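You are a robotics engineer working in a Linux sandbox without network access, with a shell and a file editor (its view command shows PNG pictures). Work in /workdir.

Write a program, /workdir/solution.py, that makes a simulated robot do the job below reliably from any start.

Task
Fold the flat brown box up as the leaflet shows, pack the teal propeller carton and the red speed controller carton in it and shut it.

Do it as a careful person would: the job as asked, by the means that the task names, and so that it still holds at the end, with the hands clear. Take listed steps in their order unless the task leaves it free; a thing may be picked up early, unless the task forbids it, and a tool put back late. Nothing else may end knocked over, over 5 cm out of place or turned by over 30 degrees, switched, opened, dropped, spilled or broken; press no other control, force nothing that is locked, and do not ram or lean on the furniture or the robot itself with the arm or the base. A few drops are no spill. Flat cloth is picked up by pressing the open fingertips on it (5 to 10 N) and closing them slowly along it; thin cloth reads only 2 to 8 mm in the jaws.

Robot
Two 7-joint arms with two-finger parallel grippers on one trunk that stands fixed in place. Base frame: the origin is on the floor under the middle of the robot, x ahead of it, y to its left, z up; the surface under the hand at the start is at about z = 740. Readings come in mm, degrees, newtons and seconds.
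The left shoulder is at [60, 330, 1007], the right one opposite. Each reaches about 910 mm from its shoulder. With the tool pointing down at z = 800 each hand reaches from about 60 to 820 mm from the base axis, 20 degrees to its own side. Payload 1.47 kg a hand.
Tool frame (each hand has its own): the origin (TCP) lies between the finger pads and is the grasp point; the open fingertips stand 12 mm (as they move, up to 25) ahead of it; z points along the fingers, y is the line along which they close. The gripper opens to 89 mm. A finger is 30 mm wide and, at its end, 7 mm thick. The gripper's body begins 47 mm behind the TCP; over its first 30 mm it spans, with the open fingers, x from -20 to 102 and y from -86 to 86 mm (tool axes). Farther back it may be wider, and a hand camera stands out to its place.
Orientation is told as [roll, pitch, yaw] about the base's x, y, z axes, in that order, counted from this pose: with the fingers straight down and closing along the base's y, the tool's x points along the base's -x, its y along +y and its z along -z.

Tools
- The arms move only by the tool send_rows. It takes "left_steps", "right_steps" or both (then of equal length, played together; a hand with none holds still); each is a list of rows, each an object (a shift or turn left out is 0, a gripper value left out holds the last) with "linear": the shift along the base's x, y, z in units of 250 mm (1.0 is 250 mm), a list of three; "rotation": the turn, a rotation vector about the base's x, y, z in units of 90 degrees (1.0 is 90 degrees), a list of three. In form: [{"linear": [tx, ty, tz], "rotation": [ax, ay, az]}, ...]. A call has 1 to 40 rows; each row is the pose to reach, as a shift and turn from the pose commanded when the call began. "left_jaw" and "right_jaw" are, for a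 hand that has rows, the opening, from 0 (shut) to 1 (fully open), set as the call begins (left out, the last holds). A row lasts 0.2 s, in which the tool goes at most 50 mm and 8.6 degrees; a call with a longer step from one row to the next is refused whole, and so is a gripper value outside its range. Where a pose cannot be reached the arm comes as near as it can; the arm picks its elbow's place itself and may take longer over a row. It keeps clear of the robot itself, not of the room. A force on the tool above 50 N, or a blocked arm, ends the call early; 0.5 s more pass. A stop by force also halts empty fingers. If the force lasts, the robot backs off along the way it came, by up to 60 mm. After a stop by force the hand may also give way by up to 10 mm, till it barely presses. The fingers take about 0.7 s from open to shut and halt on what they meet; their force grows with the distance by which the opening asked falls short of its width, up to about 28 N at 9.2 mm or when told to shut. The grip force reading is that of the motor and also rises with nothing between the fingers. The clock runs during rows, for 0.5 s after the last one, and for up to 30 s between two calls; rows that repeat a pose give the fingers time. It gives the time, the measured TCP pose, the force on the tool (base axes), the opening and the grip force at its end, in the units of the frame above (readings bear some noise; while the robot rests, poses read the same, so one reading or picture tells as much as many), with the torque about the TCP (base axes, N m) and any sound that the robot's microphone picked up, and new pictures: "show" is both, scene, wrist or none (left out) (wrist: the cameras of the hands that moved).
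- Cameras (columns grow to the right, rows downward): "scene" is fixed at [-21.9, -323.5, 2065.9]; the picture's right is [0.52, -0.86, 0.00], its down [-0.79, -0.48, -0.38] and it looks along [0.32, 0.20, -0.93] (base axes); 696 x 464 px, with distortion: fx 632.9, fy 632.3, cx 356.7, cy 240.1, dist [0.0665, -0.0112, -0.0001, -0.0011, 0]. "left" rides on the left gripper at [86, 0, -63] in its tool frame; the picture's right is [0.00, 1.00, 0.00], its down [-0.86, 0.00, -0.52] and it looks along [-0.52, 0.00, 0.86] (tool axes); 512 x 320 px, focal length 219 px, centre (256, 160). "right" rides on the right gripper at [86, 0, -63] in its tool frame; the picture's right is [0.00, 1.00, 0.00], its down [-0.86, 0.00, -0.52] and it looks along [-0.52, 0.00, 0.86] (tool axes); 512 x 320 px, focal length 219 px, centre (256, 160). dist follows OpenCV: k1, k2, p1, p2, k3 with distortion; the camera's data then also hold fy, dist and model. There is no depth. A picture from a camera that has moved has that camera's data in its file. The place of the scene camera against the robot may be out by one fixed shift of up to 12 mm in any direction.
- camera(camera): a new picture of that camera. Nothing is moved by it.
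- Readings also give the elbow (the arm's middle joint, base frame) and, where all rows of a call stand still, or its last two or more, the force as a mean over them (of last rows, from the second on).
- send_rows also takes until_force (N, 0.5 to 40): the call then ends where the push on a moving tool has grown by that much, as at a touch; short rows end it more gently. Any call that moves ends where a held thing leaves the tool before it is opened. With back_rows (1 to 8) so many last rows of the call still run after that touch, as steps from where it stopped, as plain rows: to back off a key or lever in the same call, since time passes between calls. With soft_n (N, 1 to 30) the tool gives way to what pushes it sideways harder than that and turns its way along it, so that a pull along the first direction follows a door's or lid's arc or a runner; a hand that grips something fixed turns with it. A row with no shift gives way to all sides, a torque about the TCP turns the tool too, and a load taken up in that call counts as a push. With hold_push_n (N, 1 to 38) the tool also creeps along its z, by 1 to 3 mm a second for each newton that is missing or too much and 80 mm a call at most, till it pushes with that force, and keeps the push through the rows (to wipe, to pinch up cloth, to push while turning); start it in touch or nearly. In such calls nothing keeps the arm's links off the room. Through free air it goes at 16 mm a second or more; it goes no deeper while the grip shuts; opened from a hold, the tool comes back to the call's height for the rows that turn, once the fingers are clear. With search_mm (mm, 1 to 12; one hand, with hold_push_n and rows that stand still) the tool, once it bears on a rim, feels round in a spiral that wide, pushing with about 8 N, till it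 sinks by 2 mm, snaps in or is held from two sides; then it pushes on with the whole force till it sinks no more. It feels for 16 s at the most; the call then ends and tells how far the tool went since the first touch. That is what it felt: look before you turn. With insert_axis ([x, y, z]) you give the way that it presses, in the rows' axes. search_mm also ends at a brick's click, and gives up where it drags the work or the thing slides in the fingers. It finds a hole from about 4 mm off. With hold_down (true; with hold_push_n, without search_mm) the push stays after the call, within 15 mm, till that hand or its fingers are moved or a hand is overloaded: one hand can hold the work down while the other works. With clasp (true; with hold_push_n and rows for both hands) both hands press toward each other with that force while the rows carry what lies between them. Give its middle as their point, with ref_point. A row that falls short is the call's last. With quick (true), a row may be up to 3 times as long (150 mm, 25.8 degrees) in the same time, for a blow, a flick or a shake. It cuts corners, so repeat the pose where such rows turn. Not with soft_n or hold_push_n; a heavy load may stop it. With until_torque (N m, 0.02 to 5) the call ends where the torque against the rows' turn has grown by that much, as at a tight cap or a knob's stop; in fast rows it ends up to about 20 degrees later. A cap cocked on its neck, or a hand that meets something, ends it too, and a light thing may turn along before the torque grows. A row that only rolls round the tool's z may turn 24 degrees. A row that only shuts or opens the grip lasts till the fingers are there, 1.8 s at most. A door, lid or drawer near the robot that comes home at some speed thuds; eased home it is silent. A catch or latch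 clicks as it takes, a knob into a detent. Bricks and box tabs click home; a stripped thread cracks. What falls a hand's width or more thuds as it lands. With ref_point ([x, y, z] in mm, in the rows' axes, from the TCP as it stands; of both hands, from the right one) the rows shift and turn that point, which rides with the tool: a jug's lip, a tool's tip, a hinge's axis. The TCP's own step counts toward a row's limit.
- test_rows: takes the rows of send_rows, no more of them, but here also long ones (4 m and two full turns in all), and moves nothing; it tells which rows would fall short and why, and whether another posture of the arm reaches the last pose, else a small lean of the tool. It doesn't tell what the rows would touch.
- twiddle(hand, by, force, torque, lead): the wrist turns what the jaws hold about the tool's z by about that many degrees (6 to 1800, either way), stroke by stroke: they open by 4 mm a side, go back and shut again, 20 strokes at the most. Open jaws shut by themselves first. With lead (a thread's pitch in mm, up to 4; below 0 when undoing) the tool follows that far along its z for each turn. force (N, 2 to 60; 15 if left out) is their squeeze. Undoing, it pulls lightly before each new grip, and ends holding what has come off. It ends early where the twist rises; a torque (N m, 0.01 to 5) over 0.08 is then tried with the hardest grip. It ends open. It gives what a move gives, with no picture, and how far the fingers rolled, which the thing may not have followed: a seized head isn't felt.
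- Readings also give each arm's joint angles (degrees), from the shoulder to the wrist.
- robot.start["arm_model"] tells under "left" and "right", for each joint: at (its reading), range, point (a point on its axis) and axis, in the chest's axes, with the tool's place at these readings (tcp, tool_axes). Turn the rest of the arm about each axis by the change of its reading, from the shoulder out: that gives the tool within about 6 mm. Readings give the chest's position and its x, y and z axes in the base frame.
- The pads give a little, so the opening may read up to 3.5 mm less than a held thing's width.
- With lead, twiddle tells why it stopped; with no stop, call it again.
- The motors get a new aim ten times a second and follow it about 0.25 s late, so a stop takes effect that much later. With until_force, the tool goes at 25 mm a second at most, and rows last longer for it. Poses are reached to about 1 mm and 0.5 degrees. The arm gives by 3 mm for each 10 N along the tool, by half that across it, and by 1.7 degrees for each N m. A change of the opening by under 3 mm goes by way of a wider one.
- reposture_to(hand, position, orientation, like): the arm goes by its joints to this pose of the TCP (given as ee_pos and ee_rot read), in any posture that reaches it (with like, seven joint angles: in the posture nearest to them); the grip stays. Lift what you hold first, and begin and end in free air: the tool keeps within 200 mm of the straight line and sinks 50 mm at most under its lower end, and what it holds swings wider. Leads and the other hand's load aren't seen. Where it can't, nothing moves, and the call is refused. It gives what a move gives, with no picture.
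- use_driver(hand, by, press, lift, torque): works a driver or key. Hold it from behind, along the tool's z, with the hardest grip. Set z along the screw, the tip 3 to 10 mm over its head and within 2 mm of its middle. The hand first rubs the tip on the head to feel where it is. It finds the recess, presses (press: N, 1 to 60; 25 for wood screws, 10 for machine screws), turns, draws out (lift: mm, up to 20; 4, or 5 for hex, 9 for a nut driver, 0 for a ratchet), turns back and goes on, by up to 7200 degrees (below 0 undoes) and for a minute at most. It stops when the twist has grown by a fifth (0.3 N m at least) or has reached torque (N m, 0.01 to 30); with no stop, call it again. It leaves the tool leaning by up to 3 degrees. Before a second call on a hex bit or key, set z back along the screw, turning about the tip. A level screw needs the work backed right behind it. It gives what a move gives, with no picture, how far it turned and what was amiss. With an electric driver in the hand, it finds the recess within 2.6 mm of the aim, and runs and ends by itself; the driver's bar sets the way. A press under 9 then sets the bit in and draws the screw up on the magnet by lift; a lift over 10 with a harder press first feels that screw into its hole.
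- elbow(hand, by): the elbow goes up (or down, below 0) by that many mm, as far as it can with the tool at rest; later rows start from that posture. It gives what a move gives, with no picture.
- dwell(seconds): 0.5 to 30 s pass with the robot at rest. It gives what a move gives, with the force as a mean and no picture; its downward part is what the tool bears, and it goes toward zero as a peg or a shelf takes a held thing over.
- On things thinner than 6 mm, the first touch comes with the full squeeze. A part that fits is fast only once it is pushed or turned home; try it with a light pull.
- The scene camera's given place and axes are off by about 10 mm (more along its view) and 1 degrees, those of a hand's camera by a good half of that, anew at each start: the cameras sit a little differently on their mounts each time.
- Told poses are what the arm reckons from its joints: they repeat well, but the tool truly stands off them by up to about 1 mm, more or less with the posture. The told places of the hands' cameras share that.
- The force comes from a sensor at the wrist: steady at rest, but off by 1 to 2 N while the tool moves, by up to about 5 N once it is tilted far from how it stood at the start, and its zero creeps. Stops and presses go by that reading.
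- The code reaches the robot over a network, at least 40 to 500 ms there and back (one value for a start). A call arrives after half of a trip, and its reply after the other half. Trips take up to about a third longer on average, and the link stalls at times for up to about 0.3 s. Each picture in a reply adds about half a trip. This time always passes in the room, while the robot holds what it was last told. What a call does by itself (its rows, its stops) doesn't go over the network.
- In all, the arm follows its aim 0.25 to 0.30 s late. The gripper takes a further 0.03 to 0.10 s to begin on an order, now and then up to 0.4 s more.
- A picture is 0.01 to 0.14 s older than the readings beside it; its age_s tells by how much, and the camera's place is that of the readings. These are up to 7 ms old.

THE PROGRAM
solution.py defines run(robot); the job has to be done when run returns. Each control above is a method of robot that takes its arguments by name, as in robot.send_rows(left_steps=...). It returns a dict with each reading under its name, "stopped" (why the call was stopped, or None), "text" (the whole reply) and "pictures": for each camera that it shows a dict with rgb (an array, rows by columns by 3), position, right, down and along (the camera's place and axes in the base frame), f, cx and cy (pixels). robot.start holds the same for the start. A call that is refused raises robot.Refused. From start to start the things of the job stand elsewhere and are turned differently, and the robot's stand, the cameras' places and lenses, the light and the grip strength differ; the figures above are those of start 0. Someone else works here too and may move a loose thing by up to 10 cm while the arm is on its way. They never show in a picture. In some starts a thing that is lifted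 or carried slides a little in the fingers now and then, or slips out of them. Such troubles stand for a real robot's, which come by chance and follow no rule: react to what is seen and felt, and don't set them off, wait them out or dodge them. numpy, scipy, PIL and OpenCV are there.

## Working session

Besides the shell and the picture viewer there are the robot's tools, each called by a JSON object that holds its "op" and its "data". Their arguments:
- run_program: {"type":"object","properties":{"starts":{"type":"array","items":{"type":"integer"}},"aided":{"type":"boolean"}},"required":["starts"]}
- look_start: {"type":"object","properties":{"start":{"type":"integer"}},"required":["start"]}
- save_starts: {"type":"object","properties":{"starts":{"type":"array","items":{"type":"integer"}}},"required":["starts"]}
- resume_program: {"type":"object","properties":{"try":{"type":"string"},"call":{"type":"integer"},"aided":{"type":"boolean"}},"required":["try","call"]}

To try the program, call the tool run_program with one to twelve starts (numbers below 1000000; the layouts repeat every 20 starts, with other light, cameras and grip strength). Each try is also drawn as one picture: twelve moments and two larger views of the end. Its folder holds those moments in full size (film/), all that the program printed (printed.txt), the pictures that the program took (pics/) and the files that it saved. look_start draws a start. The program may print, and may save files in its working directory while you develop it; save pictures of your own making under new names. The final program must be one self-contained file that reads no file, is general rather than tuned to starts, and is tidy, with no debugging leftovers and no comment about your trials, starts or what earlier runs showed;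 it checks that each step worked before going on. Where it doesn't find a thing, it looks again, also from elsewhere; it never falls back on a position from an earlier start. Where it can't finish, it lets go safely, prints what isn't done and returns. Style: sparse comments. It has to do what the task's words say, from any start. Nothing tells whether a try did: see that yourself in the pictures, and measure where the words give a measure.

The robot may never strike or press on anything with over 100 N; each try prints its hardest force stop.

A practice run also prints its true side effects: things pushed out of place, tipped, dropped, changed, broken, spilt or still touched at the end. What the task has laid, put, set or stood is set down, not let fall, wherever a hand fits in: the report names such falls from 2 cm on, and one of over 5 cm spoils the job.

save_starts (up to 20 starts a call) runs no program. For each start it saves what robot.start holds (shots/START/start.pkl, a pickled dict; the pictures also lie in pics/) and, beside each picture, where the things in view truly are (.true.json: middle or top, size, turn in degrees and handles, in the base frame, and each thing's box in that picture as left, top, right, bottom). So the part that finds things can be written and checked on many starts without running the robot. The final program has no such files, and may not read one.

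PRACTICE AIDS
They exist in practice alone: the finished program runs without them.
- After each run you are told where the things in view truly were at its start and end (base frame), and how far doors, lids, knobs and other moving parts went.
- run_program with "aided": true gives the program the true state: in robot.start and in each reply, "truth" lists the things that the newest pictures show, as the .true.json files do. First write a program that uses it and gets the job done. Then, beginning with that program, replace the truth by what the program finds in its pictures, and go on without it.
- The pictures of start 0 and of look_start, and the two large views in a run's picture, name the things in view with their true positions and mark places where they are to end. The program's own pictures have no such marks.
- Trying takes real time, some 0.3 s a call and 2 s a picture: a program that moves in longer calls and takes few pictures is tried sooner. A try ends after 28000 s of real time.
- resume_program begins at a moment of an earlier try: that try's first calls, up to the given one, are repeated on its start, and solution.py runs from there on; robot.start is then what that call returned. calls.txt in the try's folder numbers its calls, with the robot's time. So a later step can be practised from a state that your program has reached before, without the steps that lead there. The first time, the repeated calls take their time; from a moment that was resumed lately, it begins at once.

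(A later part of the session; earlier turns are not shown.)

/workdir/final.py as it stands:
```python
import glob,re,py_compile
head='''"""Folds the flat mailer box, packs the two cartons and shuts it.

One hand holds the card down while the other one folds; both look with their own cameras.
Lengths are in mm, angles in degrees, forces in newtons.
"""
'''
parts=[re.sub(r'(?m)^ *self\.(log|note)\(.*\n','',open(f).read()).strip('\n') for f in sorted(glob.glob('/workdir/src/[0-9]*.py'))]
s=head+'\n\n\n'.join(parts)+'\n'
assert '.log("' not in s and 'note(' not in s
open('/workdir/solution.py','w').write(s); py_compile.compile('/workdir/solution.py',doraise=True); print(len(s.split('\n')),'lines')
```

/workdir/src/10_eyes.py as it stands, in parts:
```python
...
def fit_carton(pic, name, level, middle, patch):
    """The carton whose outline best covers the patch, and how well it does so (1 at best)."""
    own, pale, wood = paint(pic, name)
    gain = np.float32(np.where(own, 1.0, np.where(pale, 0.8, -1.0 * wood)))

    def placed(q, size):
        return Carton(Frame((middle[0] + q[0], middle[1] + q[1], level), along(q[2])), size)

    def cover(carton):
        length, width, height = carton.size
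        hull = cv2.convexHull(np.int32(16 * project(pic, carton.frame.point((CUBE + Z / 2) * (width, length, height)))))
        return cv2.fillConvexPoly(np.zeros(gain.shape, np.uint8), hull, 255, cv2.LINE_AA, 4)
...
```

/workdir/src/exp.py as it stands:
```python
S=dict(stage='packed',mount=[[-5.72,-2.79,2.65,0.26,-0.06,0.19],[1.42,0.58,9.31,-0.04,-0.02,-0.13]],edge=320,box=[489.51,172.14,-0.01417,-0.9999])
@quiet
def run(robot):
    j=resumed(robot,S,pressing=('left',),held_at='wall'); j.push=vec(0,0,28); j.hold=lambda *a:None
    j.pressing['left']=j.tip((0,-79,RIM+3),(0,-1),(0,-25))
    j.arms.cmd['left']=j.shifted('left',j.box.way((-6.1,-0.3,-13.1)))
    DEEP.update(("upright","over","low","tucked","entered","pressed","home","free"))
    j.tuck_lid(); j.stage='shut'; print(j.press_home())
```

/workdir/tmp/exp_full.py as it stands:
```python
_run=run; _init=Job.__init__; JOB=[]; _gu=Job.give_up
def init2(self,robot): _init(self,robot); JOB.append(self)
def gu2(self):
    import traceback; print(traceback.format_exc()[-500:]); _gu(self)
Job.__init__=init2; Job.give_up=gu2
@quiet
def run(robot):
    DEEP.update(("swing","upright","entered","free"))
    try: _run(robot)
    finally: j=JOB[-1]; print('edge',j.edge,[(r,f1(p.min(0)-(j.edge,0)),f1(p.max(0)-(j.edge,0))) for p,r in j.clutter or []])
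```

```bash
cd /workdir && sed -i 's/np.where(pale, 0.8, -1.0 \* wood)/np.where(pale, 0.3, -1.0 * wood)/' src/10_eyes.py && grep -n "np.where(pale" src/10_eyes.py && cp tmp/exp_full.py src/exp.py && python3 final.py && mkdir -p old/src_ctx11 && cp src/*.py old/src_ctx11/ && cat src/40_job.py
```

```text
98:    gain = np.float32(np.where(own, 1.0, np.where(pale, 0.3, -1.0 * wood)))
1524 lines
PRELOADS = (14, 15, 17, 20)


class Job(Sight):
    def __init__(self, robot):
        super().__init__(robot)
        self.held_at = None
        self.carrying = False

    # ---- making room ----

    def plan_place(self):
        """Where both hands can reach all of the blank: clear of the bench's edge, or well over it."""
        inside = np.arange(min(max(self.edge + 166, 405), 500), self.edge + 161, -5)
        for x, share in [*((x, 1) for x in inside), *((x, 0.75) for x in inside[-1:]), (self.edge + 92, 1)]:
            most, wish = np.interp(x, (420, 460, 500, 540), (235, 200, 160, 115)), self.box.origin[1]
            if self.end_of("left") == 1:
                v, high = Y, min(most, np.interp(x, (360, 395), (25, 95)))  # the near wing must not be under the shoulder
                low = min(high, 50)
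            else:
                v, low, high = -Y, min(130, most), most
                wish = max([wish] + [c.corners()[:, 1].max() + LID_END + 52 for c in self.cartons.values()
                                     if abs(c.frame.origin[0] - x) < 170])
            for y in sorted([np.clip(wish, low, high), *np.linspace(low, high, 6)], key=lambda y: abs(y - wish)):
                place = Frame((x, y, self.table), v)
                outline = place.point(OUTLINE)
                if all(gap(outline, points) > share * room for points, room in self.clutter):
                    return place
        return place

    def free_spot(self, carton, taken, rest):
        """The nearest spot for a carton clear of the taken ground and all else, with smaller margins if need be."""
        here = carton.frame.origin
        for tight in (0, 0.5, 1):
            spots = [vec(x, y, here[2]) for x in np.arange(max(self.edge + 90 - 24 * tight, 390), 660 + 40 * tight, 10)
                     for y in np.arange(-340, -100, 10)]
            for spot in sorted(spots, key=lambda s: np.linalg.norm(s - here) + 4 * max(0, -270 - s[1])):
                there = carton.corners() + spot - here
                if (gap(there, taken) > 58 - 10 * tight and all(gap(there, c) > 40 - 10 * tight for c in rest)
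                        and all(gap(there, points) > (2 - 0.5 * tight) * wide for points, wide in self.clutter)):
                    return spot
        raise Unfinished("there is no room for the box")

    def make_room(self, place, room):
        """Moves the cartons that lie within room mm of the blank's way to its place."""
        taken = np.vstack([f.point(OUTLINE) for f in (self.box, place)])
        for name in sorted(CARTONS, key=lambda n: self.cartons[n].frame.origin[1]):
            for tries in range(5):
                carton = self.cartons[name]
                if gap(carton.corners(), taken) > room:
                    break
                self.find_carton(name)
                if self.pick(name, tries):
                    carton, rest = self.cartons[name], [c.corners() for n, c in self.cartons.items() if n != name]
                    spot = self.free_spot(carton, taken, rest)
                    shift = spot - carton.frame.origin
                    swept = np.vstack([carton.corners(), carton.corners() + shift])
                    lift = (14 if all(gap(swept, c) > 25 for c in rest) else 36) * Z
                    self.move("right", [self.shifted("right", lift), self.shifted("right", lift + shift)], mm=25)
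                    self.set_down(lift[2])
                    self.find_carton(name, spot)
            else:
                raise Unfinished(f"the {name} carton could not be moved out of the way")

    def shove(self, start, way, path, jaw):
        """Pushes the blank by its edge at start, first toward way, through the frames in path."""
        start, way = vec(*start), vec(*way)
        middle = self.box.point(start)
        h = "left" if middle[1] + path[-1].point(start)[1] > 0 else "right"
        self.park(other(h))
        cam = way if self.box.way(way) @ (3, 1 if h == "left" else -1, 0) > 0 else -way
        lean = 0.0
        if way[0] and (way[0] < 0 or middle[0] < 290):
            lean = 18.0 if way[0] < 0 else 25.0
        c, s = along(lean)
        at = lambda f, back, z: self.tip((*(start - way * (15 * c + back)), z + 15 * s), cam, lean * way, jaw, frame=f)
        self.fly(h, at(self.box, 14, 8), jaw)
        z = self.feel(h, lambda z: at(self.box, 14, z), 0)
        z = 0.8 if z is None else z + 1
        self.log("bench", h, z)
        if z < 3:
            self.move(h, [at(self.box, 14, z)] + [at(f, 0, z) for f in [self.box] + path], mm=12, hold=1)
            self.move(h, at(path[-1], 6, z + 2), mm=10)
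            self.box = path[-1]
        self.log("shoved", h)
        self.move(h, self.shifted(h, 70 * Z))

    def square_up(self, place):
        """Pushes the blank to its place, one end after the other while it is askew."""
        ends = ((-90.0, SIDE + WALL), (212.0, WING + WING_DEPTH))
        others = (((-155.0, 83.0), (0.0, SIDE + WALL)), ((288.0, 74.0), (100.0, SIDE + WALL)))

        def elbow_room(spot):
            return min(250, np.linalg.norm((box.point((80 - spot[1], spot[0])) - SHOULDERS["left"])[:2]))

        for _ in range(12):
            box = self.box
            need = [place.origin[0] - box.point((0, v))[0] for v, _ in ends]
            dx, dy = (place.origin - box.origin)[:2]
            self.log("square", "left", dx, dy, box.skew())
            if abs(box.skew()) > 3.5:
                k = int(np.argmax(np.abs(need)))
                if need[k] > 0 > need[1 - k] + 10:
                    k = 1 - k
                (v, half), pivot = ends[k], box.point((0, ends[1 - k][0]))
                arm = box.point((0, v)) - pivot
                sweep = math.asin(np.clip((arm[0] + need[k]) / np.linalg.norm(arm), -0.7, 0.7)) - math.asin(unit(arm)[0])
                turns = [turn(Z, -math.degrees(sweep) * np.sign(arm[1]) * s) for s in (0.33, 0.67, 1)]
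                path = [Frame(pivot + T @ (box.origin - pivot), T @ box.axes[:, 1]) for T in turns]
                if need[k] > 0:
                    v, half = max((ends[k], *others[k]), key=elbow_room)
                self.shove((-np.sign(need[k]) * half, v), (np.sign(need[k]), 0), path, 0)
            elif abs(dx) > 9 or self.on_brink():
                self.shove((-np.sign(dx) * (SIDE + WALL), 60), (np.sign(dx), 0), [Frame(box.origin + dx * X, place.axes[:, 1])], 80)
            elif abs(dy) > 15:
                way = np.sign(box.axes[1, 1] * dy)
                self.shove((0, FRONT_END - 3 if way > 0 else LID_END), (0, way), [place], 80)
            else:
                return
            self.find_box("left", 60, 260)
        raise Unfinished("the blank could not be pushed to where both hands reach it")

    def on_brink(self):
        """Tells whether the near flaps end so close to the bench's edge that a finger would catch on it."""
        return 105 < self.box.origin[0] - self.edge < 157

    def at_place(self, place, slack):
        near = np.all(np.abs(place.origin - self.box.origin)[:2] < vec(9, 15) + slack)
        return near and abs(self.box.skew()) < 3.5 + slack / 4 and not self.on_brink()

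    def arrange(self):
        """Brings the blank to where it can be folded, with nothing in the way, and holds it there."""
        self.calibrate(["left"])
        for rounds in range(4):
            place = self.plan_place()
            self.log("place", "right", place.origin)
            self.make_room(place, 42)
            if rounds or not self.at_place(place, 0):
                self.find_box("left", 60, 260)
            self.square_up(place)
            if not rounds:
                self.calibrate(HANDS)
                if self.on_brink():
                    continue
            self.make_room(self.box, 28)
            self.hold("right", -16 * self.end_of("left"))
            if self.at_place(place, 14):
                return
            self.let_go("right")
        raise Unfinished("the blank does not stay in its place")

    # ---- holding ----

    def hold(self, h, spot):
        """One hand presses the box down at a place v on the card, or on the front wall; the other one looks."""
        e, eye, self.held_at = self.end_of(h), h if self.stage == "front up" else other(h), spot
        if spot == "wall":
            v, z, cam, lean, push, start = -79, RIM, (0, -1), (0, -25), 28, 11
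        else:
            v, z, cam, lean, push, start = spot, CARD, (1, 0), (0, 30 * e), 32, 70 if spot > LID else 11
        for _ in range(4):
            self.track(eye)
            finger = self.box.point((0, v))
            if self.press(h, lambda z: self.tip((0, v, z), cam, lean), z, push, start):
                if eye == h:
                    return
                stage = self.stage
                if v > LID and stage == "open":
                    self.stage = "lid"
                self.track(eye)
                if np.linalg.norm(self.box.point((0, v)) - finger) < 9:
                    return
                self.stage = stage
            self.stand_by(h)
        raise Unfinished("the box could not be held down")

    def keep_hold(self, h):
        if not self.holds(h):
            self.stand_by(h)
            self.hold(h, self.held_at)

    def check(self, h):
        """Renews the other hand's hold if it was lost, and looks where the box is."""
        self.keep_hold(other(h))
        self.track(h)

    # ---- folding ----

    def pry(self, h, hinge, out, length, cam, angle, preload=14.0):
        """Lifts a flat flap by pressing a pad on its edge, far enough to leave it standing off the bench."""
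        hinge, out = vec(*hinge), vec(*out)
        self.keep_hold(other(h))
        rim = self.box.point(hinge + out * length)
        overhang, jaw, lean, z = self.edge - rim[0], 40, 7, 0.9
        if overhang > 10:
            jaw, lean = (46, 12) if np.linalg.norm((rim - SHOULDERS[h])[:2]) > 240 else (58, 9)
            z, preload = -2, 0.75 * preload
        at = lambda r, z: self.tip((*(hinge + out * r), z), cam, lean * out, jaw, out)
        self.fly(h, at(length + 8, 7), jaw)
        free = self.felt(h)
        met = self.feel(h, lambda z: at(length + 8, z), 0, 2.5) if overhang < -20 else None
        if met is None:
            self.move(h, at(length + 8, z), mm=4)
        else:
            z = max(met + 0.2, -0.8)
        self.log("bench", h, z, overhang)
        r, push, down = length + 2, 0.0, 0.0
        for _ in range(8):
            r -= np.clip((preload - push) * 0.7, 0, 8)
            if self.move(h, at(r, z - 0.3), mm=4, hold=1):
                r += 2
                self.move(h, at(r, z - 0.3), mm=2, hold=1)
            push, down = (self.felt(h) - free)[:2] @ out, (self.felt(h) - free)[2]
            z += 0.2 * max(0, down - 2.5)
            if not self.holds(other(h)):
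                self.move(h, [at(r + 15, z + 2), at(length + 10, 40)], mm=12)
                return False
            if push > preload - 2 and down < 5 or r < length - 26:
                break
        self.log("preload", h, r - length, push, _)

        def arc(deg):
            (c, s), crease = along(deg), 4.0 * min(1, deg / 10)
            return at(r + (length - 0.6 * push) * (c - 1) - 0.6 * crease * s - more * c,
                      z + length * s - 0.3 * (push * s - crease * c) - 0.5 * more * s)

        more = 0.0
        for a, b, mm in ((0, 6, 2), (6, 15, 2), (15, 30, 3), (30, angle, 4)):
            if self.move(h, [arc(t) for t in np.linspace(a, b, 4)[1:]], mm=mm, hold=int(b < angle)):
                self.move(h, at(length + 10, 40), mm=12)
                return False
            felt = self.felt(h) - free
            radial = vec(felt[:2] @ out, felt[2]) @ along(b)
            self.log("arc", h, b, radial)
            more += np.clip(0.55 * (preload - radial), -3, 3)
        self.move(h, [arc(angle * 0.7), at(length + 8, length * along(angle * 0.45)[1])], mm=8)
        return radial > 0.3 * preload

    def sweep(self, h, hinge, out, length, cam, to):
        """Carries the edge of a raised flap on a pad, then pushes it over; gives the force it meets at the end."""
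        hinge, out, jaw = vec(*hinge), vec(*out), 40.0
        at = lambda r, z: self.tip((*(hinge + out * r), z), cam, 7 * out, jaw, out)
        arm = length - 9

        def on(deg):
            c, s = along(deg)
            if deg <= 90:
                return at(length * c + 1.5 * s - np.interp(deg, (30, 90), (7, 3)), max(4, length * s - 10.5))
            return at(arm * c + 1.5 * s - 2, 1.5 + arm * s - 1.5 * c)

        self.fly(h, at(length + 8, 5), jaw, over=90)
        free = self.felt(h)
        degs = list(np.arange(22, to, 12)) + [to]
        if self.move(h, [on(d) for d in degs], mm=9, hold=1):
            self.move(h, at(length + 8, length + 30), mm=14)
            return 0.0
        for _ in range(5):
            high = self.above(h, on(to))
            if high < 0.7 or np.linalg.norm(self.felt(h) - free) > 17:
                break
            self.move(h, self.shifted(h, self.box.way((*(-out * high * 0.4), -min(high * 1.3, 5)))), mm=3, hold=1)
        borne = np.linalg.norm(self.felt(h) - free)
        self.log("swept", h, borne)
        self.move(h, [on(d) for d in degs[::-1] if d >= 90] + [on(70), at(length * 0.8, length + 30)], mm=14)
        self.log("back", h)
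        return borne

    def fold(self, h, what, pry_at, sweep_at, out, length, cam, to, least):
        """Folds a flat flap far past upright, so that it springs back to about where it belongs."""
        for preload in PRELOADS:
            if not self.pry(h, pry_at, out, length, cam, 52, preload) and not self.holds(other(h)):
                continue
            self.check(h)
            if self.sweep(h, sweep_at, out, length, cam, to) > least:
                return
        raise Unfinished(f"{what} could not be folded up")

    def sides(self):
        e = self.end_of("left")
        for s in (1, -1):
            self.fold("left", "a side", (s * SIDE, 10 * e), (s * SIDE, 30 * e), (s, 0), WALL, (0, e), 163, 5)
            self.stage = "one side" if s > 0 else "sides"

    def ear(self, h, s):
        """Pushes an ear inward and pinches it against its side wall."""
        e = self.end_of(h)
        at = lambda du, dv, z=16, jaw=0: self.tip((s * (SIDE + du), e * (EAR + dv), z), (0, e), jaw=jaw)
        self.fly(h, at(47, 14), 0)
        self.move(h, [at(32, 28), at(0, 36), at(-12, 34)], mm=10)
        self.log("ear1", h)
        self.move(h, at(-10, 26, jaw=60), jaw=60, hold=2)
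        self.move(h, [at(-10, -5, jaw=60), at(-3, -32, jaw=60)], mm=8)
        self.move(h, at(-1.5, -32, jaw=10), jaw=0, hold=5)
        pinched = self.arms.width(h)
        self.move(h, at(-3, -32, jaw=18), jaw=18, hold=1)
        self.move(h, at(-3, -32, 80, jaw=18), mm=15)
        self.log("ear", h, pinched)
        return pinched > 5.5

    def ears(self):
        for h in HANDS:
            if h == "right":
< truncated lines 305-344 >
..., 80), at(-160, 110)], mm=15)
        self.log("rest", h)

    def roll(self, h, way):
        """Rolls the inner wall over the ears along the way and wedges it down; tells whether its tabs clicked."""
        at = lambda v, z: self.tip((0, v, z), (1, 0))
        self.fly(h, at(*way[0]), 0, over=125)
        free = self.felt(h)
        self.arms.heard = []
        self.move(h, [at(*p) for p in way[1:-2]], mm=8)
        for v, z in (*way[-2:], (-46, 49), (-45, 42), (-43, 34), (-46, 24), (-54, 18)):
            self.move(h, at(v, z), mm=5, hold=1)
            self.log("roll", h, v, z)
            if 30 < z < 56 and (self.felt(h) - free)[2] > 13 or not self.holds(other(h)):
                break
        else:
            v, z = self.wedge(h, at, v, z, free)
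        self.move(h, [at(v + 4, z + 8), at(-36, max(z + 12, 40)), at(-40, 120)], mm=10)
        self.log("rolled", h, self.arms.heard)
        clicks = self.arms.heard.count("click")
        if clicks:
            self.stage = "tray"
        if clicks == 1:
            self.check(h)
            self.fly(h, at(-74, RIM + 20), 0, over=125)
            self.move(h, at(-74, RIM - 10), mm=3, hold=1, until_force=30)
            self.move(h, at(-74, 120), mm=20)
            self.log("topped", h, self.arms.heard)
        return clicks > 0

    def wedge(self, h, at, v, z, free):
        """Presses the inner wall outward and down, easing off when it sticks so that its tabs can slide to their slots."""
        top, stopped = z, None
        for _ in range(42):
            _, out, down = self.felt(h) - free
            clicks, stuck = self.arms.heard.count("click"), stopped or down > 36
            if clicks > 1 or clicks and stuck or v < -68 and out < 3 and not stopped or not self.holds(other(h)):
                break
            lack = 13 + 0.3 * down - out
            if stuck:
                v, z = v + 5, min(z + 22, top)
            else:
                v -= np.clip(lack * 0.9, -2, 8)
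                z -= 0 if lack > 4 else 3 if down < 20 else 2
            stopped = self.move(h, at(v, z), mm=4, hold=1)
            self.log("wedge", h, v, z)
        return v, z

    def swing(self, h):
        """Grips the lid's flap and swings it up and down about the back wall's foot, taut so that the lid stays straight."""
        def at(t, taut, out=0.0):
            flap = np.interp(t, (10, 50), (65, 90))
            p = vec(BACK, CARD / 2) + (FLAP - BACK + taut) * along(t) + (15 + out) * along(flap)
            return self.tip((0, *p), (1, 0), (0, 90 - flap))

        self.fly(h, at(0, 0), 80, over=100)
        self.move(h, at(0, 0), jaw=0, hold=4)
        self.log("flap", h, self.arms.width(h))
        done = self.arms.width(h) > 1.2
        if done:
            arc = [at(0, 0)] + [at(t, 4) for t in range(10, 91, 10)]
            done = not self.move(h, arc[1:], mm=16, hold=1) and self.arms.width(h) > 1.2
            self.log("swing", h)
            top = self.arms.cmd[h][0][2] - 1
            self.move(h, [pose for pose in arc[:0:-1] if pose[0][2] < top] + arc[:1], mm=16, hold=1)
            self.log("swing", h)
        self.move(h, self.arms.cmd[h], jaw=50, hold=2)
        self.move(h, [at(0, 0, 20), at(20, 15, 50)], mm=20)
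        self.log("left", h)
        return done

    def back(self):
        """Raises the back wall with the lid, then lays the lid down again for its wings and flap."""
        h = self.hand_at(1)
        self.hold(other(h), 30)
        for preload in PRELOADS:
            self.pry(h, (0, FLAP), (0, 1), LID_END - FLAP, (1, 0), 55, preload)
            self.check(h)
            if self.swing(h):
                self.stage = "open"
                return
        raise Unfinished("the back wall could not be raised")

    def lid(self):
        h = self.hand_at(1)
        self.hold(other(h), 158)
        for s in (1, -1):
            self.fold(h, "a lid wing", (s * WING, 198), (s * WING, 215), (s, 0), WING_DEPTH, (0, 1), 172, 1.5)
            self.stage = "one wing" if s > 0 else "wings"
        self.check(h)
        if self.sweep(h, (0, FLAP), (0, 1), LID_END - FLAP, (1, 0), 133) < 1.5:
            self.fold(h, "the lid's flap", (0, FLAP), (0, FLAP), (0, 1), LID_END - FLAP, (1, 0), 133, 1.5)
        self.stand_by(h)
        self.stand_by(other(h))
        self.stage = "open"

    # ---- packing ----

    def pick(self, name, tries):
        """Grips a carton with the right hand, after a last look from just above it; tells whether it is held."""
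        h = "right"
        for _ in range(3):
            carton = self.cartons[name]
            f, (_, width, height) = carton.frame, carton.size
            cam = min((f.way((0, s)) for s in (1, -1)), key=lambda c: abs(split(h, attitude(c))[0] + 180))
            if any(room > 50 and gap((f.origin + 102 * cam)[None], points) < 10 for points, room in self.clutter):
                cam = -cam
            at = lambda z: self.tip((0, 0, z), (0, f.axes[:, 1] @ cam), jaw=width, frame=f)
            self.fly(h, at(height + 25), min(89, width + 34), over=140)
            seen = self.see_carton(self.picture(h), name, 0.7)
            now = self.cartons[name]
            still = now.size == carton.size and carton.shift_to(now) < 20 and abs(now.frame.axes[:, 1] @ cam) > 0.9
            if still:
                break
        if not still or not (seen or tries):
            self.move(h, self.shifted(h, 65 * Z))
            return False
        f = now.frame
        self.move(h, at(height + 12), mm=12)
        self.move(h, at(3), mm=5, hold=1, until_force=10)
        if self.above(h, at(0)) < height - 9 and self.grip(width, min(89, width + 34), 3.5):
            return True
        self.move(h, at(height + 90))
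        return False

    def grip(self, width, jaw, slack):
        """Shuts the right hand on a carton of this width; opens to jaw again if it has not got it."""
        h = "right"
        self.move(h, self.shifted(h, max(0, self.felt(h)[2] / 4) * Z), jaw=0, hold=3)
        self.log("gripped", h, self.arms.width(h))
        self.carrying = -6.5 < self.arms.width(h) - width < slack
        if not self.carrying:
            self.move(h, self.arms.cmd[h], jaw=jaw, hold=2)
        return self.carrying

    def set_down(self, height, early=25.0):
        """Lowers the held carton, about this high over its place, till it stands; keeps it if it stands too early."""
        h, goal = "right", self.shifted("right", -height * Z)
        for force in (4.5, 9) if self.arms.width(h) > 12 else ():
            self.move(h, (goal[0] - 4 * Z, goal[1]), mm=4, hold=1, until_force=force)
            self.log("down", h, self.arms.width(h), self.above(h, goal))
            if not 3 < self.above(h, goal) <= early:
                break
        held = self.arms.width(h) > 12
        if held and self.above(h, goal) > early:
            self.move(h, (goal[0] + height * Z, goal[1]), mm=20)
            return False
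        if held:
            self.move(h, self.shifted(h, 1.5 * Z), jaw=self.arms.width(h) + 12, hold=2)
        self.carrying = False
        self.move(h, self.shifted(h, 85 * Z), mm=25)
        return held

    def retrieve(self, name, middle, axes, home, inward):
        """Grips a fallen carton across its most level edge and lays it down at home; tells whether it got hold of it."""
        h, size, up = "right", CARTONS[name], axes[:, 2] * np.sign(axes[2, 2])
        corners = middle + CUBE * size @ axes.T

        def merit(k):
            fingers = self.box.local(middle + np.outer((1, -1), axes[:, k]) * (size[k] / 2 + 10))
            room = np.abs((np.abs(fingers[:, :2]) - (SIDE, 73)).max(axis=1)).min()
            return min(room, 18) - 50 * abs(axes[2, k]) - 25 * (k == 2)

        k = max((k for k in range(3) if size[k] < 70), key=merit)
        length = axes[:, int(k == 0)] * size[int(k == 0)]
        middle = middle + inward * length * np.sign(length @ (self.box.origin - middle))
        cam = unit(np.cross(axes[:, k], Z))
        cam *= np.sign(cam @ (up + 0.15 * X))
        at, top = lambda z: (vec(*middle[:2], z + reach(size[k])), attitude(cam)), corners[:, 2].max()
        self.fly(h, at(max(top, self.table + RIM) + 12), size[k] + 16, over=170)
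        self.move(h, at(middle[2] - 8), mm=5, hold=1, until_force=10)
        if self.above(h, at(top)) > -5 or not self.grip(size[k], size[k] + 16, 1.2):
            self.move(h, self.shifted(h, 80 * Z), mm=15)
            return False
        R = attitude(-Y, np.clip(math.degrees(math.atan2(up @ cam, up[2])), 0, 30) * Y)  # let go at a lean, it topples flat
        hang = ((self.arms.cmd[h][0] - corners) @ attitude(cam) @ R[2]).max()
        self.travel(h, self.route(h, (vec(*home[:2], self.table + hang + 25), R), hang + 110), mm=25)
        self.set_down(35, early=99)
        return True

    def recover(self, name, spot):
        """Looks for a carton that has slipped out; tells whether it lies well in the box, else lays it on the bench."""
        home, near = self.cartons[name].frame.origin, self.box.origin
        for tries, inward in enumerate((0, 0.25, -0.25, 0)):
            middle, axes = self.find_fallen(name, near)
            corners = middle + CUBE * CARTONS[name] @ axes.T
            u, v, z = self.box.local(corners).T
            if z.max() < 45 and gap(corners, self.box.point(OUTLINE)) > -20:
                self.find_carton(name, middle)
                return False
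            off_walls = -58 < v.min() < v.max() < 66 and (0 if spot[0] > 0 else -76) < u.min() < u.max() < 76
            if z.max() < 45 and (off_walls or tries == 3 and self.inside(middle)):
                return True
            near = home if self.retrieve(name, middle, axes, home, inward) else middle
            if near is home and self.find_carton(name, home).size[2] < 45:
                return False
            self.find_box("right", 0, 190)
        raise Unfinished(f"the {name} carton fell and could not be picked up again")

    def put_in(self, name, spot, cam, tries):
        """Carries a carton to its spot in the box; tells whether it lies there."""
        h, carton = "right", self.find_carton(name)
        if carton.size[2] > 45 and not tries:
            return self.recover(name, spot)
        if not self.pick(name, tries):
            return False
        grasp = self.arms.cmd[h]
        self.travel(h, self.route(h, self.tip((*spot, CARD + RIM + 17), cam, jaw=self.arms.width(h)), 125), mm=30)
        self.log("carried", h, self.arms.width(h))
        placed = self.set_down(RIM + 14)
        if self.carrying:
            self.travel(h, self.route(h, (grasp[0] + 30 * Z, grasp[1]), 125), mm=30)
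            self.set_down(30, early=99)
        return self.packed(self.find_box(h, 0, 190), name) and placed or self.recover(name, spot)

    def pack(self):
        self.park("left")
        for name, spot, cam in (("teal", (32, 8), (0, -1)), ("red", (-35, 0), (1, 0))):
            for tries in range(6):
                self.find_box("right", 0, 190)
                if self.put_in(name, spot, cam, tries):
                    break
            else:
                raise Unfinished(f"the {name} carton is not in the box")

    # ---- shutting ----

    def tuck_lid(self):
        """One hand brings the lid over from behind, the other one guides its flap in behind the front wall."""
        back, front = self.hand_at(1), self.hand_at(-1)
        self.hold(front, "wall")

        def behind(t, d=108.0, clear=0.0):
            if t <= 90:
                p = on_lid(t)
                return self.tip((0, p[0] + 16.5 + clear, max(p[1] - 35, 12)), (0, 1))
            return self.tip((0, *(on_lid(t, d) + 1.5 * along(t - 90) + (15, 0))), (0, 1))

        def tuck(v, z):
            return self.tip((0, *(vec(v, z) - 15 * along(25))), (0, -1), (0, -25))

        self.fly(back, behind(5, clear=22), 0, over=190)
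        self.move(back, [behind(t) for t in range(10, 101, 5)], mm=15)
        self.log("upright", back)
        self.move(back, [behind(*p) for p in ((115, 90), (125, 75), (135, 60), (144, 52))], mm=7, hold=1)
        self.log("over", back)
        self.let_go(front, self.box.way((0, -45, 26)))
        self.arms.go(**{back: [behind(152, 47), behind(160, 44)], front: tuck(-110, 82)}, mm=4, hold=1)
        self.log("low", back)
        self.move(front, [tuck(-88, 82), tuck(-61, 78)], mm=5, hold=1)
        self.log("tucked", front)
        self.arms.go(**{back: [behind(174, 44), behind(182, 44)], front: [tuck(-61, 65), tuck(-68, 64)]}, mm=2, hold=1)
        self.log("entered", back)
        self.move(front, [tuck(-95, 72), tuck(-95, 108), self.tip((0, -62, 100), (0, -1), (0, -20))], mm=15)
        self.move(front, self.tip((0, -62, RIM + 12), (0, -1), (0, -20)), mm=6)
        self.log("pressed", front)
        self.move(back, [self.shifted(back, self.box.way(d)) for d in ((0, 0, 15), (0, 120, 70))], mm=20)

    def press_home(self):
        """Presses the lid's front edge down; tells whether it goes as low as the rims."""
        h = self.hand_at(-1)
        at = lambda z: self.tip((0, -64, z), (0, -1), (0, -3))
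        if np.linalg.norm(self.arms.cmd[h][0] - at(RIM)[0]) > 40:
            self.fly(h, at(RIM + 40), 0, over=150)
        self.move(h, at(RIM + 8), mm=4, deg=5)
        stopped = self.move(h, at(RIM - 5), mm=2, until_force=8)
        proud = self.above(h, at(RIM))
        self.log("home", h, proud)
        self.move(h, at(RIM + 60), mm=12)
        self.log("free", h)
        return stopped and proud < 4.5

    def shut(self):
        for _ in range(3):
            self.stage = "packed"
            self.tuck_lid()
            self.stage = "shut"
            if any(self.press_home() and self.looks_shut() for _ in range(2)):
                return
        raise Unfinished("the lid does not lie flush")

    def give_up(self):
        """Sets down what is carried, lets go of the box and lifts the hands clear."""
        if self.carrying:
            self.set_down(self.arms.cmd["right"][0][2] - self.table - 26, early=999)
        for h in HANDS:
            self.let_go(h)
            self.move(h, self.arms.cmd[h], jaw=max(self.jaw[h], 18), hold=1)
            self.move(h, self.shifted(h, max(0, self.table + 200 - self.arms.cmd[h][0][2]) * Z), mm=20)


def run(robot):
    job = Job(robot)
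    steps = [("find the things", job.survey), ("make room", job.arrange), ("raise the sides", job.sides),
             ("turn the ears in", job.ears), ("raise and lock the front wall", job.front), ("raise the back wall", job.back),
             ("fold the lid's wings and flap", job.lid), ("pack the cartons", job.pack), ("shut the lid", job.shut)]
    for k, (_, step) in enumerate(steps):
        try:
            step()
        except Exception as trouble:
            print(f"Stopped: {trouble}. Not done: {', '.join(name for name, _ in steps[k:])}.")
            with contextlib.suppress(robot.Refused):
                job.give_up()
            return
    print("The box is folded, packed and shut.")
```

{"op": "run_program", "data": {"starts": [200,201,202,203,204,205,206,207,208,209]}}

```text
start 200: the program ran to its end; ended at 925 s after 558 calls; force stops 1, the hardest at 50 N; side effects: none; picture: runs/089_start200/film.png
truly, at the start (base frame, mm): flat brown box middle [351.0, 137.0, 741.0], turned 180.0 degrees; teal propeller carton middle [636.0, -337.0, 750.0], turned -108.0 degrees; flat brown box inside top [351.0, 136.0, 743.0], turned 180.0 degrees; red speed controller carton middle [369.0, -232.0, 750.0], turned 106.0 degrees; flat brown box left side middle [462.0, 136.0, 741.0], turned to 0.0 degrees (shut 90.0, open 0.0); flat brown box left back ear middle [461.0, 36.0, 741.0], turned to 0.0 degrees (shut 90.0, open 0.0); flat brown box left front ear middle [463.0, 239.0, 741.0], turned to -0.0 degrees (shut 90.0, open 0.0); flat brown box back wall middle [350.0, 36.0, 741.0], turned to -0.0 degrees (shut 90.0, open 0.0); box leaflet middle [673.0, 35.0, 873.0], turned -91.0 degrees; flat brown box front wall middle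 [352.0, 239.0, 741.0], turned to -0.0 degrees (shut 90.0, open 0.0); flat brown box wall top middle [352.0, 266.0, 741.0], turned to -0.0 degrees (shut 90.0, open 0.0); flat brown box left lid wing middle [450.0, -64.0, 741.0], turned to 0.0 degrees (shut 90.0, open 0.0); flat brown box inner wall middle [352.0, 294.0, 741.0], turned to 0.0 degrees (shut 90.0, open 0.0); flat brown box right side middle [240.0, 138.0, 741.0], turned to -0.0 degrees (shut 90.0, open 0.0); flat brown box lid flap middle [348.0, -151.0, 741.0], turned to 0.0 degrees (shut 90.0, open 0.0); flat brown box lid middle [349.0, -60.0, 741.0], turned to 0.0 degrees (shut 90.0, open 0.0)
truly, at the end (base frame, mm): flat brown box middle [392.0, 172.0, 741.0], turned 180.0 degrees; flat brown box inside top [392.0, 170.0, 743.0], turned 180.0 degrees; flat brown box back wall middle [391.0, 94.0, 766.0], turned to 87.4 degrees (shut 90.0, open 0.0); flat brown box right back ear middle [332.0, 99.0, 766.0], turned to 89.7 degrees (shut 90.0, open 0.0); flat brown box left back ear middle [451.0, 98.0, 766.0], turned to 89.5 degrees (shut 90.0, open 0.0); flat brown box lid middle [392.0, 164.0, 791.0], turned to 92.0 degrees (shut 90.0, open 0.0); flat brown box right lid wing middle [310.0, 168.0, 773.0], turned to 89.3 degrees (shut 90.0, open 0.0); flat brown box left lid wing middle [473.0, 167.0, 773.0], turned to 93.3 degrees (shut 90.0, open 0.0); flat brown box right side middle [305.0, 172.0, 766.0], turned to 89.2 degrees (shut 90.0, open 0.0); flat brown box left side middle [479.0, 171.0, 766.0], turned to 89.2 degrees (shut 90.0, open 0.0); flat brown box wall top middle [393.0, 245.0, 791.0], turned to 77.7 degrees (shut 90.0, open 0.0); flat brown box left front ear middle [450.0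, 245.0, 766.0], turned to 89.6 degrees (shut 90.0, open 0.0); flat brown box front wall middle [393.0, 248.0, 766.0], turned to 89.6 degrees (shut 90.0, open 0.0); flat brown box inner wall middle [393.0, 241.0, 768.0], turned to 101.3 degrees (shut 90.0, open 0.0); flat brown box lid flap middle [393.0, 237.0, 772.0], turned to 87.6 degrees (shut 90.0, open 0.0); flat brown box right front ear middle [335.0, 245.0, 766.0], turned to 89.6 degrees (shut 90.0, open 0.0)
truly, parts that move: flat brown box left side turns from 90 (shut) to 0 (open) degrees: 0 at the start, 0 to 160.3 on the way, 89.2 at the end; flat brown box left back ear turns from 90 (shut) to 0 (open) degrees: 0 at the start, -75.7 to 172 on the way, 89.5 at the end; flat brown box left front ear turns from 90 (shut) to 0 (open) degrees: -0 at the start, -75.8 to 172 on the way, 89.6 at the end; flat brown box back wall turns from 90 (shut) to 0 (open) degrees: -0 at the start, -0 to 90.6 on the way, 87.4 at the end; flat brown box front wall turns from 90 (shut) to 0 (open) degrees: -0 at the start, -0.2 to 90.8 on the way, 89.6 at the end; flat brown box wall top turns from 90 (shut) to 0 (open) degrees: -0 at the start, -0 to 80.8 on the way, 77.7 at the end; flat brown box left lid wing turns from 90 (shut) to 0 (open) degrees: 0 at the start, 0 to 172 on the way, 93.3 at the end; flat brown box inner wall turns from 90 (shut) to 0 (open) degrees: 0 at the start, 0 to 125.8 on the way, 101.3 at the end
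The box is folded, packed and shut.

start 201: the program ran to its end; ended at 862 s after 534 calls; force stops 0; side effects: none; picture: runs/089_start201/film.png
truly, at the start (base frame, mm): flat brown box middle [425.0, 166.0, 741.0], turned -159.0 degrees; teal propeller carton middle [442.0, -257.0, 750.0], turned 1.0 degrees; flat brown box inside top [426.0, 165.0, 743.0], turned -159.0 degrees; red speed controller carton middle [346.0, -147.0, 750.0], turned 86.0 degrees; flat brown box left side middle [530.0, 205.0, 741.0], turned to 0.0 degrees (shut 90.0, open 0.0); flat brown box left front ear middle [494.0, 301.0, 741.0], turned to -0.0 degrees (shut 90.0, open 0.0); flat brown box front wall middle [390.0, 261.0, 741.0], turned to -0.0 degrees (shut 90.0, open 0.0); flat brown box left back ear middle [565.0, 111.0, 741.0], turned to 0.0 degrees (shut 90.0, open 0.0); flat brown box right lid wing middle [401.0, -57.0, 741.0], turned to 0.0 degrees (shut 90.0, open 0.0); flat brown box wall top middle [380.0, 287.0, 741.0], turned to -0.0 degrees (shut 90.0, open 0.0); flat brown box back wall middle [461.0, 72.0, 741.0], turned to -0.0 degrees (shut 90.0, open 0.0); flat brown box inner wall middle [371.0, 313.0, 741.0], turned to 0.0 degrees (shut 90.0, open 0.0); flat brown box right side middle [321.0, 127.0, 741.0], turned to 0.0 degrees (shut 90.0, open 0.0); flat brown box lid flap middle [527.0, -104.0, 741.0], turned to 0.0 degrees (shut 90.0, open 0.0); flat brown box right front ear middle [286.0, 223.0, 741.0], turned to -0.0 degrees (shut 90.0, open 0.0); flat brown box right back ear middle [357.0, 33.0, 741.0], turned to 0.0 degrees (shut 90.0, open 0.0)
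truly, at the end (base frame, mm): flat brown box middle [440.0, 221.0, 741.0], turned 180.0 degrees; flat brown box inside top [440.0, 219.0, 743.0], turned 180.0 degrees; flat brown box back wall middle [439.0, 143.0, 766.0], turned to 87.4 degrees (shut 90.0, open 0.0); flat brown box right back ear middle [380.0, 148.0, 766.0], turned to 90.0 degrees (shut 90.0, open 0.0); flat brown box left back ear middle [499.0, 147.0, 766.0], turned to 90.1 degrees (shut 90.0, open 0.0); flat brown box lid middle [440.0, 214.0, 791.0], turned to 91.9 degrees (shut 90.0, open 0.0); flat brown box wall top middle [440.0, 294.0, 791.0], turned to 77.8 degrees (shut 90.0, open 0.0); flat brown box front wall middle [440.0, 298.0, 766.0], turned to 89.6 degrees (shut 90.0, open 0.0); flat brown box lid flap middle [440.0, 286.0, 772.0], turned to 87.7 degrees (shut 90.0, open 0.0); flat brown box inner wall middle [440.0, 291.0, 768.0], turned to 101.2 degrees (shut 90.0, open 0.0); flat brown box right lid wing middle [359.0, 217.0, 773.0], turned to 93.0 degrees (shut 90.0, open 0.0); flat brown box left lid wing middle [521.0, 217.0, 773.0], turned to 92.3 degrees (shut 90.0, open 0.0); flat brown box right front ear middle [383.0, 295.0, 766.0], turned to 89.6 degrees (shut 90.0, open 0.0); flat brown box left front ear middle [498.0, 294.0, 766.0], turned to 89.6 degrees (shut 90.0, open 0.0); flat brown box right side middle [353.0, 221.0, 766.0], turned to 89.1 degrees (shut 90.0, open 0.0); flat brown box left side middle [527.0, 220.0, 766.0], turned to 89.1 degrees (shut 90.0, open 0.0)
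truly, parts that move: flat brown box left side turns from 90 (shut) to 0 (open) degrees: 0 at the start, 0 to 160.3 on the way, 89.1 at the end; flat brown box left front ear turns from 90 (shut) to 0 (open) degrees: -0 at the start, -75.6 to 172.1 on the way, 89.6 at the end; flat brown box front wall turns from 90 (shut) to 0 (open) degrees: -0 at the start, -0.2 to 91.7 on the way, 89.6 at the end; flat brown box left back ear turns from 90 (shut) to 0 (open) degrees: 0 at the start, -75.5 to 172.1 on the way, 90.1 at the end; flat brown box right lid wing turns from 90 (shut) to 0 (open) degrees: 0 at the start, 0 to 172 on the way, 93 at the end; flat brown box wall top turns from 90 (shut) to 0 (open) degrees: -0 at the start, -0 to 80.5 on the way, 77.8 at the end; flat brown box back wall turns from 90 (shut) to 0 (open) degrees: -0 at the start, -0 to 90.6 on the way, 87.4 at the end; flat brown box inner wall turns from 90 (shut) to 0 (open) degrees: 0 at the start, 0 to 123 on the way, 101.2 at the end
The box is folded, packed and shut.

start 202: the program ran to its end; ended at 899 s after 509 calls; force stops 1, the hardest at 50 N; side effects: none; picture: runs/089_start202/film.png
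truly, at the start (base frame, mm): flat brown box middle [415.0, 276.0, 741.0], turned 169.0 degrees; teal propeller carton middle [351.0, -166.0, 750.0], turned -170.0 degrees; flat brown box inside top [415.0, 275.0, 743.0], turned 169.0 degrees; red speed controller carton middle [511.0, -147.0, 750.0], turned 169.0 degrees; flat brown box front wall middle [435.0, 375.0, 741.0], turned to -0.0 degrees (shut 90.0, open 0.0); flat brown box wall top middle [441.0, 403.0, 741.0], turned to -0.0 degrees (shut 90.0, open 0.0); flat brown box inner wall middle [446.0, 430.0, 741.0], turned to 0.0 degrees (shut 90.0, open 0.0); flat brown box left front ear middle [545.0, 355.0, 741.0], turned to -0.0 degrees (shut 90.0, open 0.0); flat brown box left side middle [524.0, 254.0, 741.0], turned to 0.0 degrees (shut 90.0, open 0.0); flat brown box right front ear middle [327.0, 399.0, 741.0], turned to -0.0 degrees (shut 90.0, open 0.0); flat brown box right side middle [306.0, 298.0, 741.0], turned to 0.0 degrees (shut 90.0, open 0.0); flat brown box lid flap middle [358.0, -7.0, 741.0], turned to 0.0 degrees (shut 90.0, open 0.0); flat brown box back wall middle [395.0, 177.0, 741.0], turned to -0.0 degrees (shut 90.0, open 0.0); flat brown box left lid wing middle [475.0, 60.0, 741.0], turned to 0.0 degrees (shut 90.0, open 0.0); flat brown box left back ear middle [504.0, 156.0, 741.0], turned to 0.0 degrees (shut 90.0, open 0.0); flat brown box lid middle [376.0, 83.0, 741.0], turned to 0.0 degrees (shut 90.0, open 0.0)
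truly, at the end (base frame, mm): flat brown box middle [411.0, 231.0, 741.0], turned -179.0 degrees; flat brown box inside top [411.0, 230.0, 743.0], turned -179.0 degrees; flat brown box back wall middle [412.0, 154.0, 766.0], turned to 87.4 degrees (shut 90.0, open 0.0); flat brown box right back ear middle [352.0, 157.0, 766.0], turned to 89.5 degrees (shut 90.0, open 0.0); flat brown box left back ear middle [471.0, 159.0, 766.0], turned to 89.5 degrees (shut 90.0, open 0.0); flat brown box wall top middle [410.0, 305.0, 791.0], turned to 78.3 degrees (shut 90.0, open 0.0); flat brown box lid middle [411.0, 224.0, 791.0], turned to 92.0 degrees (shut 90.0, open 0.0); flat brown box front wall middle [410.0, 308.0, 766.0], turned to 89.5 degrees (shut 90.0, open 0.0); flat brown box left front ear middle [468.0, 305.0, 766.0], turned to 89.6 degrees (shut 90.0, open 0.0); flat brown box lid flap middle [410.0, 297.0, 772.0], turned to 87.6 degrees (shut 90.0, open 0.0); flat brown box inner wall middle [410.0, 301.0, 768.0], turned to 100.7 degrees (shut 90.0, open 0.0); flat brown box right lid wing middle [330.0, 227.0, 773.0], turned to 93.6 degrees (shut 90.0, open 0.0); flat brown box left lid wing middle [492.0, 228.0, 773.0], turned to 93.3 degrees (shut 90.0, open 0.0); flat brown box right front ear middle [352.0, 304.0, 766.0], turned to 89.6 degrees (shut 90.0, open 0.0); flat brown box right side middle [324.0, 230.0, 766.0], turned to 89.1 degrees (shut 90.0, open 0.0); flat brown box left side middle [498.0, 232.0, 766.0], turned to 89.1 degrees (shut 90.0, open 0.0)
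truly, parts that move: flat brown box front wall turns from 90 (shut) to 0 (open) degrees: -0 at the start, -0.2 to 92.2 on the way, 89.5 at the end; flat brown box wall top turns from 90 (shut) to 0 (open) degrees: -0 at the start, -0 to 80.8 on the way, 78.3 at the end; flat brown box inner wall turns from 90 (shut) to 0 (open) degrees: 0 at the start, 0 to 122.8 on the way, 100.7 at the end; flat brown box left front ear turns from 90 (shut) to 0 (open) degrees: -0 at the start, -75.2 to 172 on the way, 89.6 at the end; flat brown box left side turns from 90 (shut) to 0 (open) degrees: 0 at the start, -0.1 to 160.1 on the way, 89.1 at the end; flat brown box right front ear turns from 90 (shut) to 0 (open) degrees: -0 at the start, -76.6 to 172 on the way, 89.6 at the end; flat brown box right side turns from 90 (shut) to 0 (open) degrees: 0 at the start, 0 to 160.5 on the way, 89.1 at the end; flat brown box lid flap turns from 90 (shut) to 0 (open) degrees: 0 at the start, -0.6 to 132.9 on the way, 87.6 at the end
The box is folded, packed and shut.

start 203: the program ran to its end; ended at 954 s after 535 calls; force stops 0; side effects: none; picture: runs/089_start203/film.png
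truly, at the start (base frame, mm): flat brown box middle [540.0, 258.0, 741.0], turned 156.0 degrees; teal propeller carton middle [591.0, -155.0, 750.0], turned 140.0 degrees; flat brown box inside top [540.0, 256.0, 743.0], turned 156.0 degrees; red speed controller carton middle [476.0, -171.0, 750.0], turned 8.0 degrees; flat brown box right back ear middle [398.0, 211.0, 741.0], turned to 0.0 degrees (shut 90.0, open 0.0); flat brown box back wall middle [499.0, 165.0, 741.0], turned to -0.0 degrees (shut 90.0, open 0.0); flat brown box right lid wing middle [367.0, 116.0, 741.0], turned to 0.0 degrees (shut 90.0, open 0.0); flat brown box right side middle [439.0, 303.0, 741.0], turned to 0.0 degrees (shut 90.0, open 0.0); flat brown box lid middle [460.0, 77.0, 741.0], turned to 0.0 degrees (shut 90.0, open 0.0); flat brown box left lid wing middle [551.0, 34.0, 741.0], turned to 0.0 degrees (shut 90.0, open 0.0); flat brown box lid flap middle [423.0, -6.0, 741.0], turned to 0.0 degrees (shut 90.0, open 0.0); flat brown box left back ear middle [601.0, 120.0, 741.0], turned to 0.0 degrees (shut 90.0, open 0.0); flat brown box right front ear middle [481.0, 396.0, 741.0], turned to -0.0 degrees (shut 90.0, open 0.0); flat brown box left side middle [642.0, 212.0, 741.0], turned to 0.0 degrees (shut 90.0, open 0.0); flat brown box front wall middle [582.0, 350.0, 741.0], turned to -0.0 degrees (shut 90.0, open 0.0); flat brown box wall top middle [593.0, 376.0, 741.0], turned to -0.0 degrees (shut 90.0, open 0.0)
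truly, at the end (base frame, mm): flat brown box middle [465.0, 200.0, 741.0], turned -179.0 degrees; flat brown box inside top [465.0, 198.0, 743.0], turned -179.0 degrees; flat brown box back wall middle [466.0, 122.0, 766.0], turned to 87.5 degrees (shut 90.0, open 0.0); flat brown box right back ear middle [406.0, 126.0, 766.0], turned to 90.2 degrees (shut 90.0, open 0.0); flat brown box left back ear middle [525.0, 127.0, 766.0], turned to 90.3 degrees (shut 90.0, open 0.0); flat brown box lid middle [465.0, 193.0, 791.0], turned to 91.9 degrees (shut 90.0, open 0.0); flat brown box wall top middle [464.0, 273.0, 791.0], turned to 77.3 degrees (shut 90.0, open 0.0); flat brown box right lid wing middle [384.0, 195.0, 773.0], turned to 94.1 degrees (shut 90.0, open 0.0); flat brown box left lid wing middle [546.0, 197.0, 773.0], turned to 93.2 degrees (shut 90.0, open 0.0); flat brown box right side middle [378.0, 199.0, 766.0], turned to 89.1 degrees (shut 90.0, open 0.0); flat brown box left side middle [552.0, 201.0, 766.0], turned to 89.1 degrees (shut 90.0, open 0.0); flat brown box front wall middle [464.0, 276.0, 766.0], turned to 89.6 degrees (shut 90.0, open 0.0); flat brown box lid flap middle [464.0, 265.0, 772.0], turned to 87.7 degrees (shut 90.0, open 0.0); flat brown box inner wall middle [464.0, 269.0, 768.0], turned to 101.7 degrees (shut 90.0, open 0.0); flat brown box right front ear middle [406.0, 272.0, 766.0], turned to 89.6 degrees (shut 90.0, open 0.0); flat brown box left front ear middle [522.0, 274.0, 766.0], turned to 89.6 degrees (shut 90.0, open 0.0)
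truly, parts that move: flat brown box right back ear turns from 90 (shut) to 0 (open) degrees: 0 at the start, -75.5 to 172.1 on the way, 90.2 at the end; flat brown box back wall turns from 90 (shut) to 0 (open) degrees: -0 at the start, -0 to 90.7 on the way, 87.5 at the end; flat brown box right lid wing turns from 90 (shut) to 0 (open) degrees: 0 at the start, -0.3 to 172 on the way, 94.1 at the end; flat brown box right side turns from 90 (shut) to 0 (open) degrees: 0 at the start, -2.1 to 160.3 on the way, 89.1 at the end; flat brown box lid turns from 90 (shut) to 0 (open) degrees: 0 at the start, -0.9 to 91.9 on the way, 91.9 at the end; flat brown box left lid wing turns from 90 (shut) to 0 (open) degrees: 0 at the start, 0 to 172 on the way, 93.2 at the end; flat brown box lid flap turns from 90 (shut) to 0 (open) degrees: 0 at the start, -0.7 to 133.3 on the way, 87.7 at the end; flat brown box left back ear turns from 90 (shut) to 0 (open) degrees: 0 at the start, -75.2 to 172.1 on the way, 90.3 at the end
The box is folded, packed and shut.

start 204: the program ran to its end; ended at 813 s after 481 calls; force stops 1, the hardest at 50 N; side effects: none; picture: runs/089_start204/film.png
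truly, at the start (base frame, mm): flat brown box middle [411.0, 163.0, 741.0], turned 7.0 degrees; teal propeller carton middle [511.0, -212.0, 750.0], turned -48.0 degrees; flat brown box inside top [411.0, 165.0, 743.0], turned 7.0 degrees; red speed controller carton middle [391.0, -289.0, 750.0], turned 107.0 degrees; flat brown box right side middle [522.0, 176.0, 741.0], turned to 0.0 degrees (shut 90.0, open 0.0); flat brown box right back ear middle [510.0, 276.0, 741.0], turned to 0.0 degrees (shut 90.0, open 0.0); flat brown box back wall middle [400.0, 264.0, 741.0], turned to -0.0 degrees (shut 90.0, open 0.0); flat brown box right front ear middle [533.0, 74.0, 741.0], turned to -0.0 degrees (shut 90.0, open 0.0); flat brown box right lid wing middle [488.0, 374.0, 741.0], turned to 0.0 degrees (shut 90.0, open 0.0); flat brown box front wall middle [423.0, 63.0, 741.0], turned to -0.0 degrees (shut 90.0, open 0.0); flat brown box lid middle [389.0, 359.0, 741.0], turned to 0.0 degrees (shut 90.0, open 0.0); flat brown box wall top middle [426.0, 35.0, 741.0], turned to -0.0 degrees (shut 90.0, open 0.0); flat brown box left side middle [301.0, 150.0, 741.0], turned to 0.0 degrees (shut 90.0, open 0.0); flat brown box left back ear middle [289.0, 251.0, 741.0], turned to 0.0 degrees (shut 90.0, open 0.0); flat brown box inner wall middle [429.0, 8.0, 741.0], turned to -0.0 degrees (shut 90.0, open 0.0); flat brown box left front ear middle [313.0, 49.0, 741.0], turned to -0.0 degrees (shut 90.0, open 0.0)
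truly, at the end (base frame, mm): flat brown box middle [432.0, 93.0, 741.0], turned -2.0 degrees; flat brown box back wall middle [435.0, 171.0, 766.0], turned to 87.4 degrees (shut 90.0, open 0.0); flat brown box left back ear middle [375.0, 169.0, 766.0], turned to 89.4 degrees (shut 90.0, open 0.0); flat brown box lid middle [433.0, 101.0, 791.0], turned to 92.0 degrees (shut 90.0, open 0.0); flat brown box left lid wing middle [352.0, 100.0, 773.0], turned to 93.9 degrees (shut 90.0, open 0.0); flat brown box right side middle [519.0, 90.0, 766.0], turned to 89.2 degrees (shut 90.0, open 0.0); flat brown box left side middle [345.0, 96.0, 766.0], turned to 89.2 degrees (shut 90.0, open 0.0); flat brown box wall top middle [430.0, 20.0, 791.0], turned to 78.7 degrees (shut 90.0, open 0.0); flat brown box lid flap middle [430.0, 28.0, 772.0], turned to 87.6 degrees (shut 90.0, open 0.0); flat brown box inner wall middle [430.0, 24.0, 768.0], turned to 100.3 degrees (shut 90.0, open 0.0); flat brown box front wall middle [430.0, 17.0, 766.0], turned to 89.5 degrees (shut 90.0, open 0.0); box leaflet middle [758.0, -14.0, 873.0], turned -74.0 degrees; landing pad middle [716.0, 520.0, 741.0], its own corners [[558.0, 687.0, 741.0], [556.0, 360.0, 741.0], [885.0, 362.0, 741.0], [775.0, 543.0, 741.0]], 88% lying open
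truly, parts that move: flat brown box right side turns from 90 (shut) to 0 (open) degrees: 0 at the start, 0 to 160.1 on the way, 89.2 at the end; flat brown box right back ear turns from 90 (shut) to 0 (open) degrees: 0 at the start, -74.7 to 172.1 on the way, 89.4 at the end; flat brown box back wall turns from 90 (shut) to 0 (open) degrees: -0 at the start, -0 to 90.6 on the way, 87.4 at the end; flat brown box right front ear turns from 90 (shut) to 0 (open) degrees: -0 at the start, -74.8 to 172.1 on the way, 89.6 at the end; flat brown box right lid wing turns from 90 (shut) to 0 (open) degrees: 0 at the start, 0 to 172 on the way, 93.6 at the end; flat brown box front wall turns from 90 (shut) to 0 (open) degrees: -0 at the start, -0.2 to 91.5 on the way, 89.5 at the end; flat brown box lid turns from 90 (shut) to 0 (open) degrees: 0 at the start, -0.9 to 92 on the way, 92 at the end; flat brown box wall top turns from 90 (shut) to 0 (open) degrees: -0 at the start, -0 to 80.7 on the way, 78.7 at the end
The box is folded, packed and shut.

start 205: the program ran to its end; ended at 841 s after 523 calls; force stops 0; side effects: none; picture: runs/089_start205/film.png
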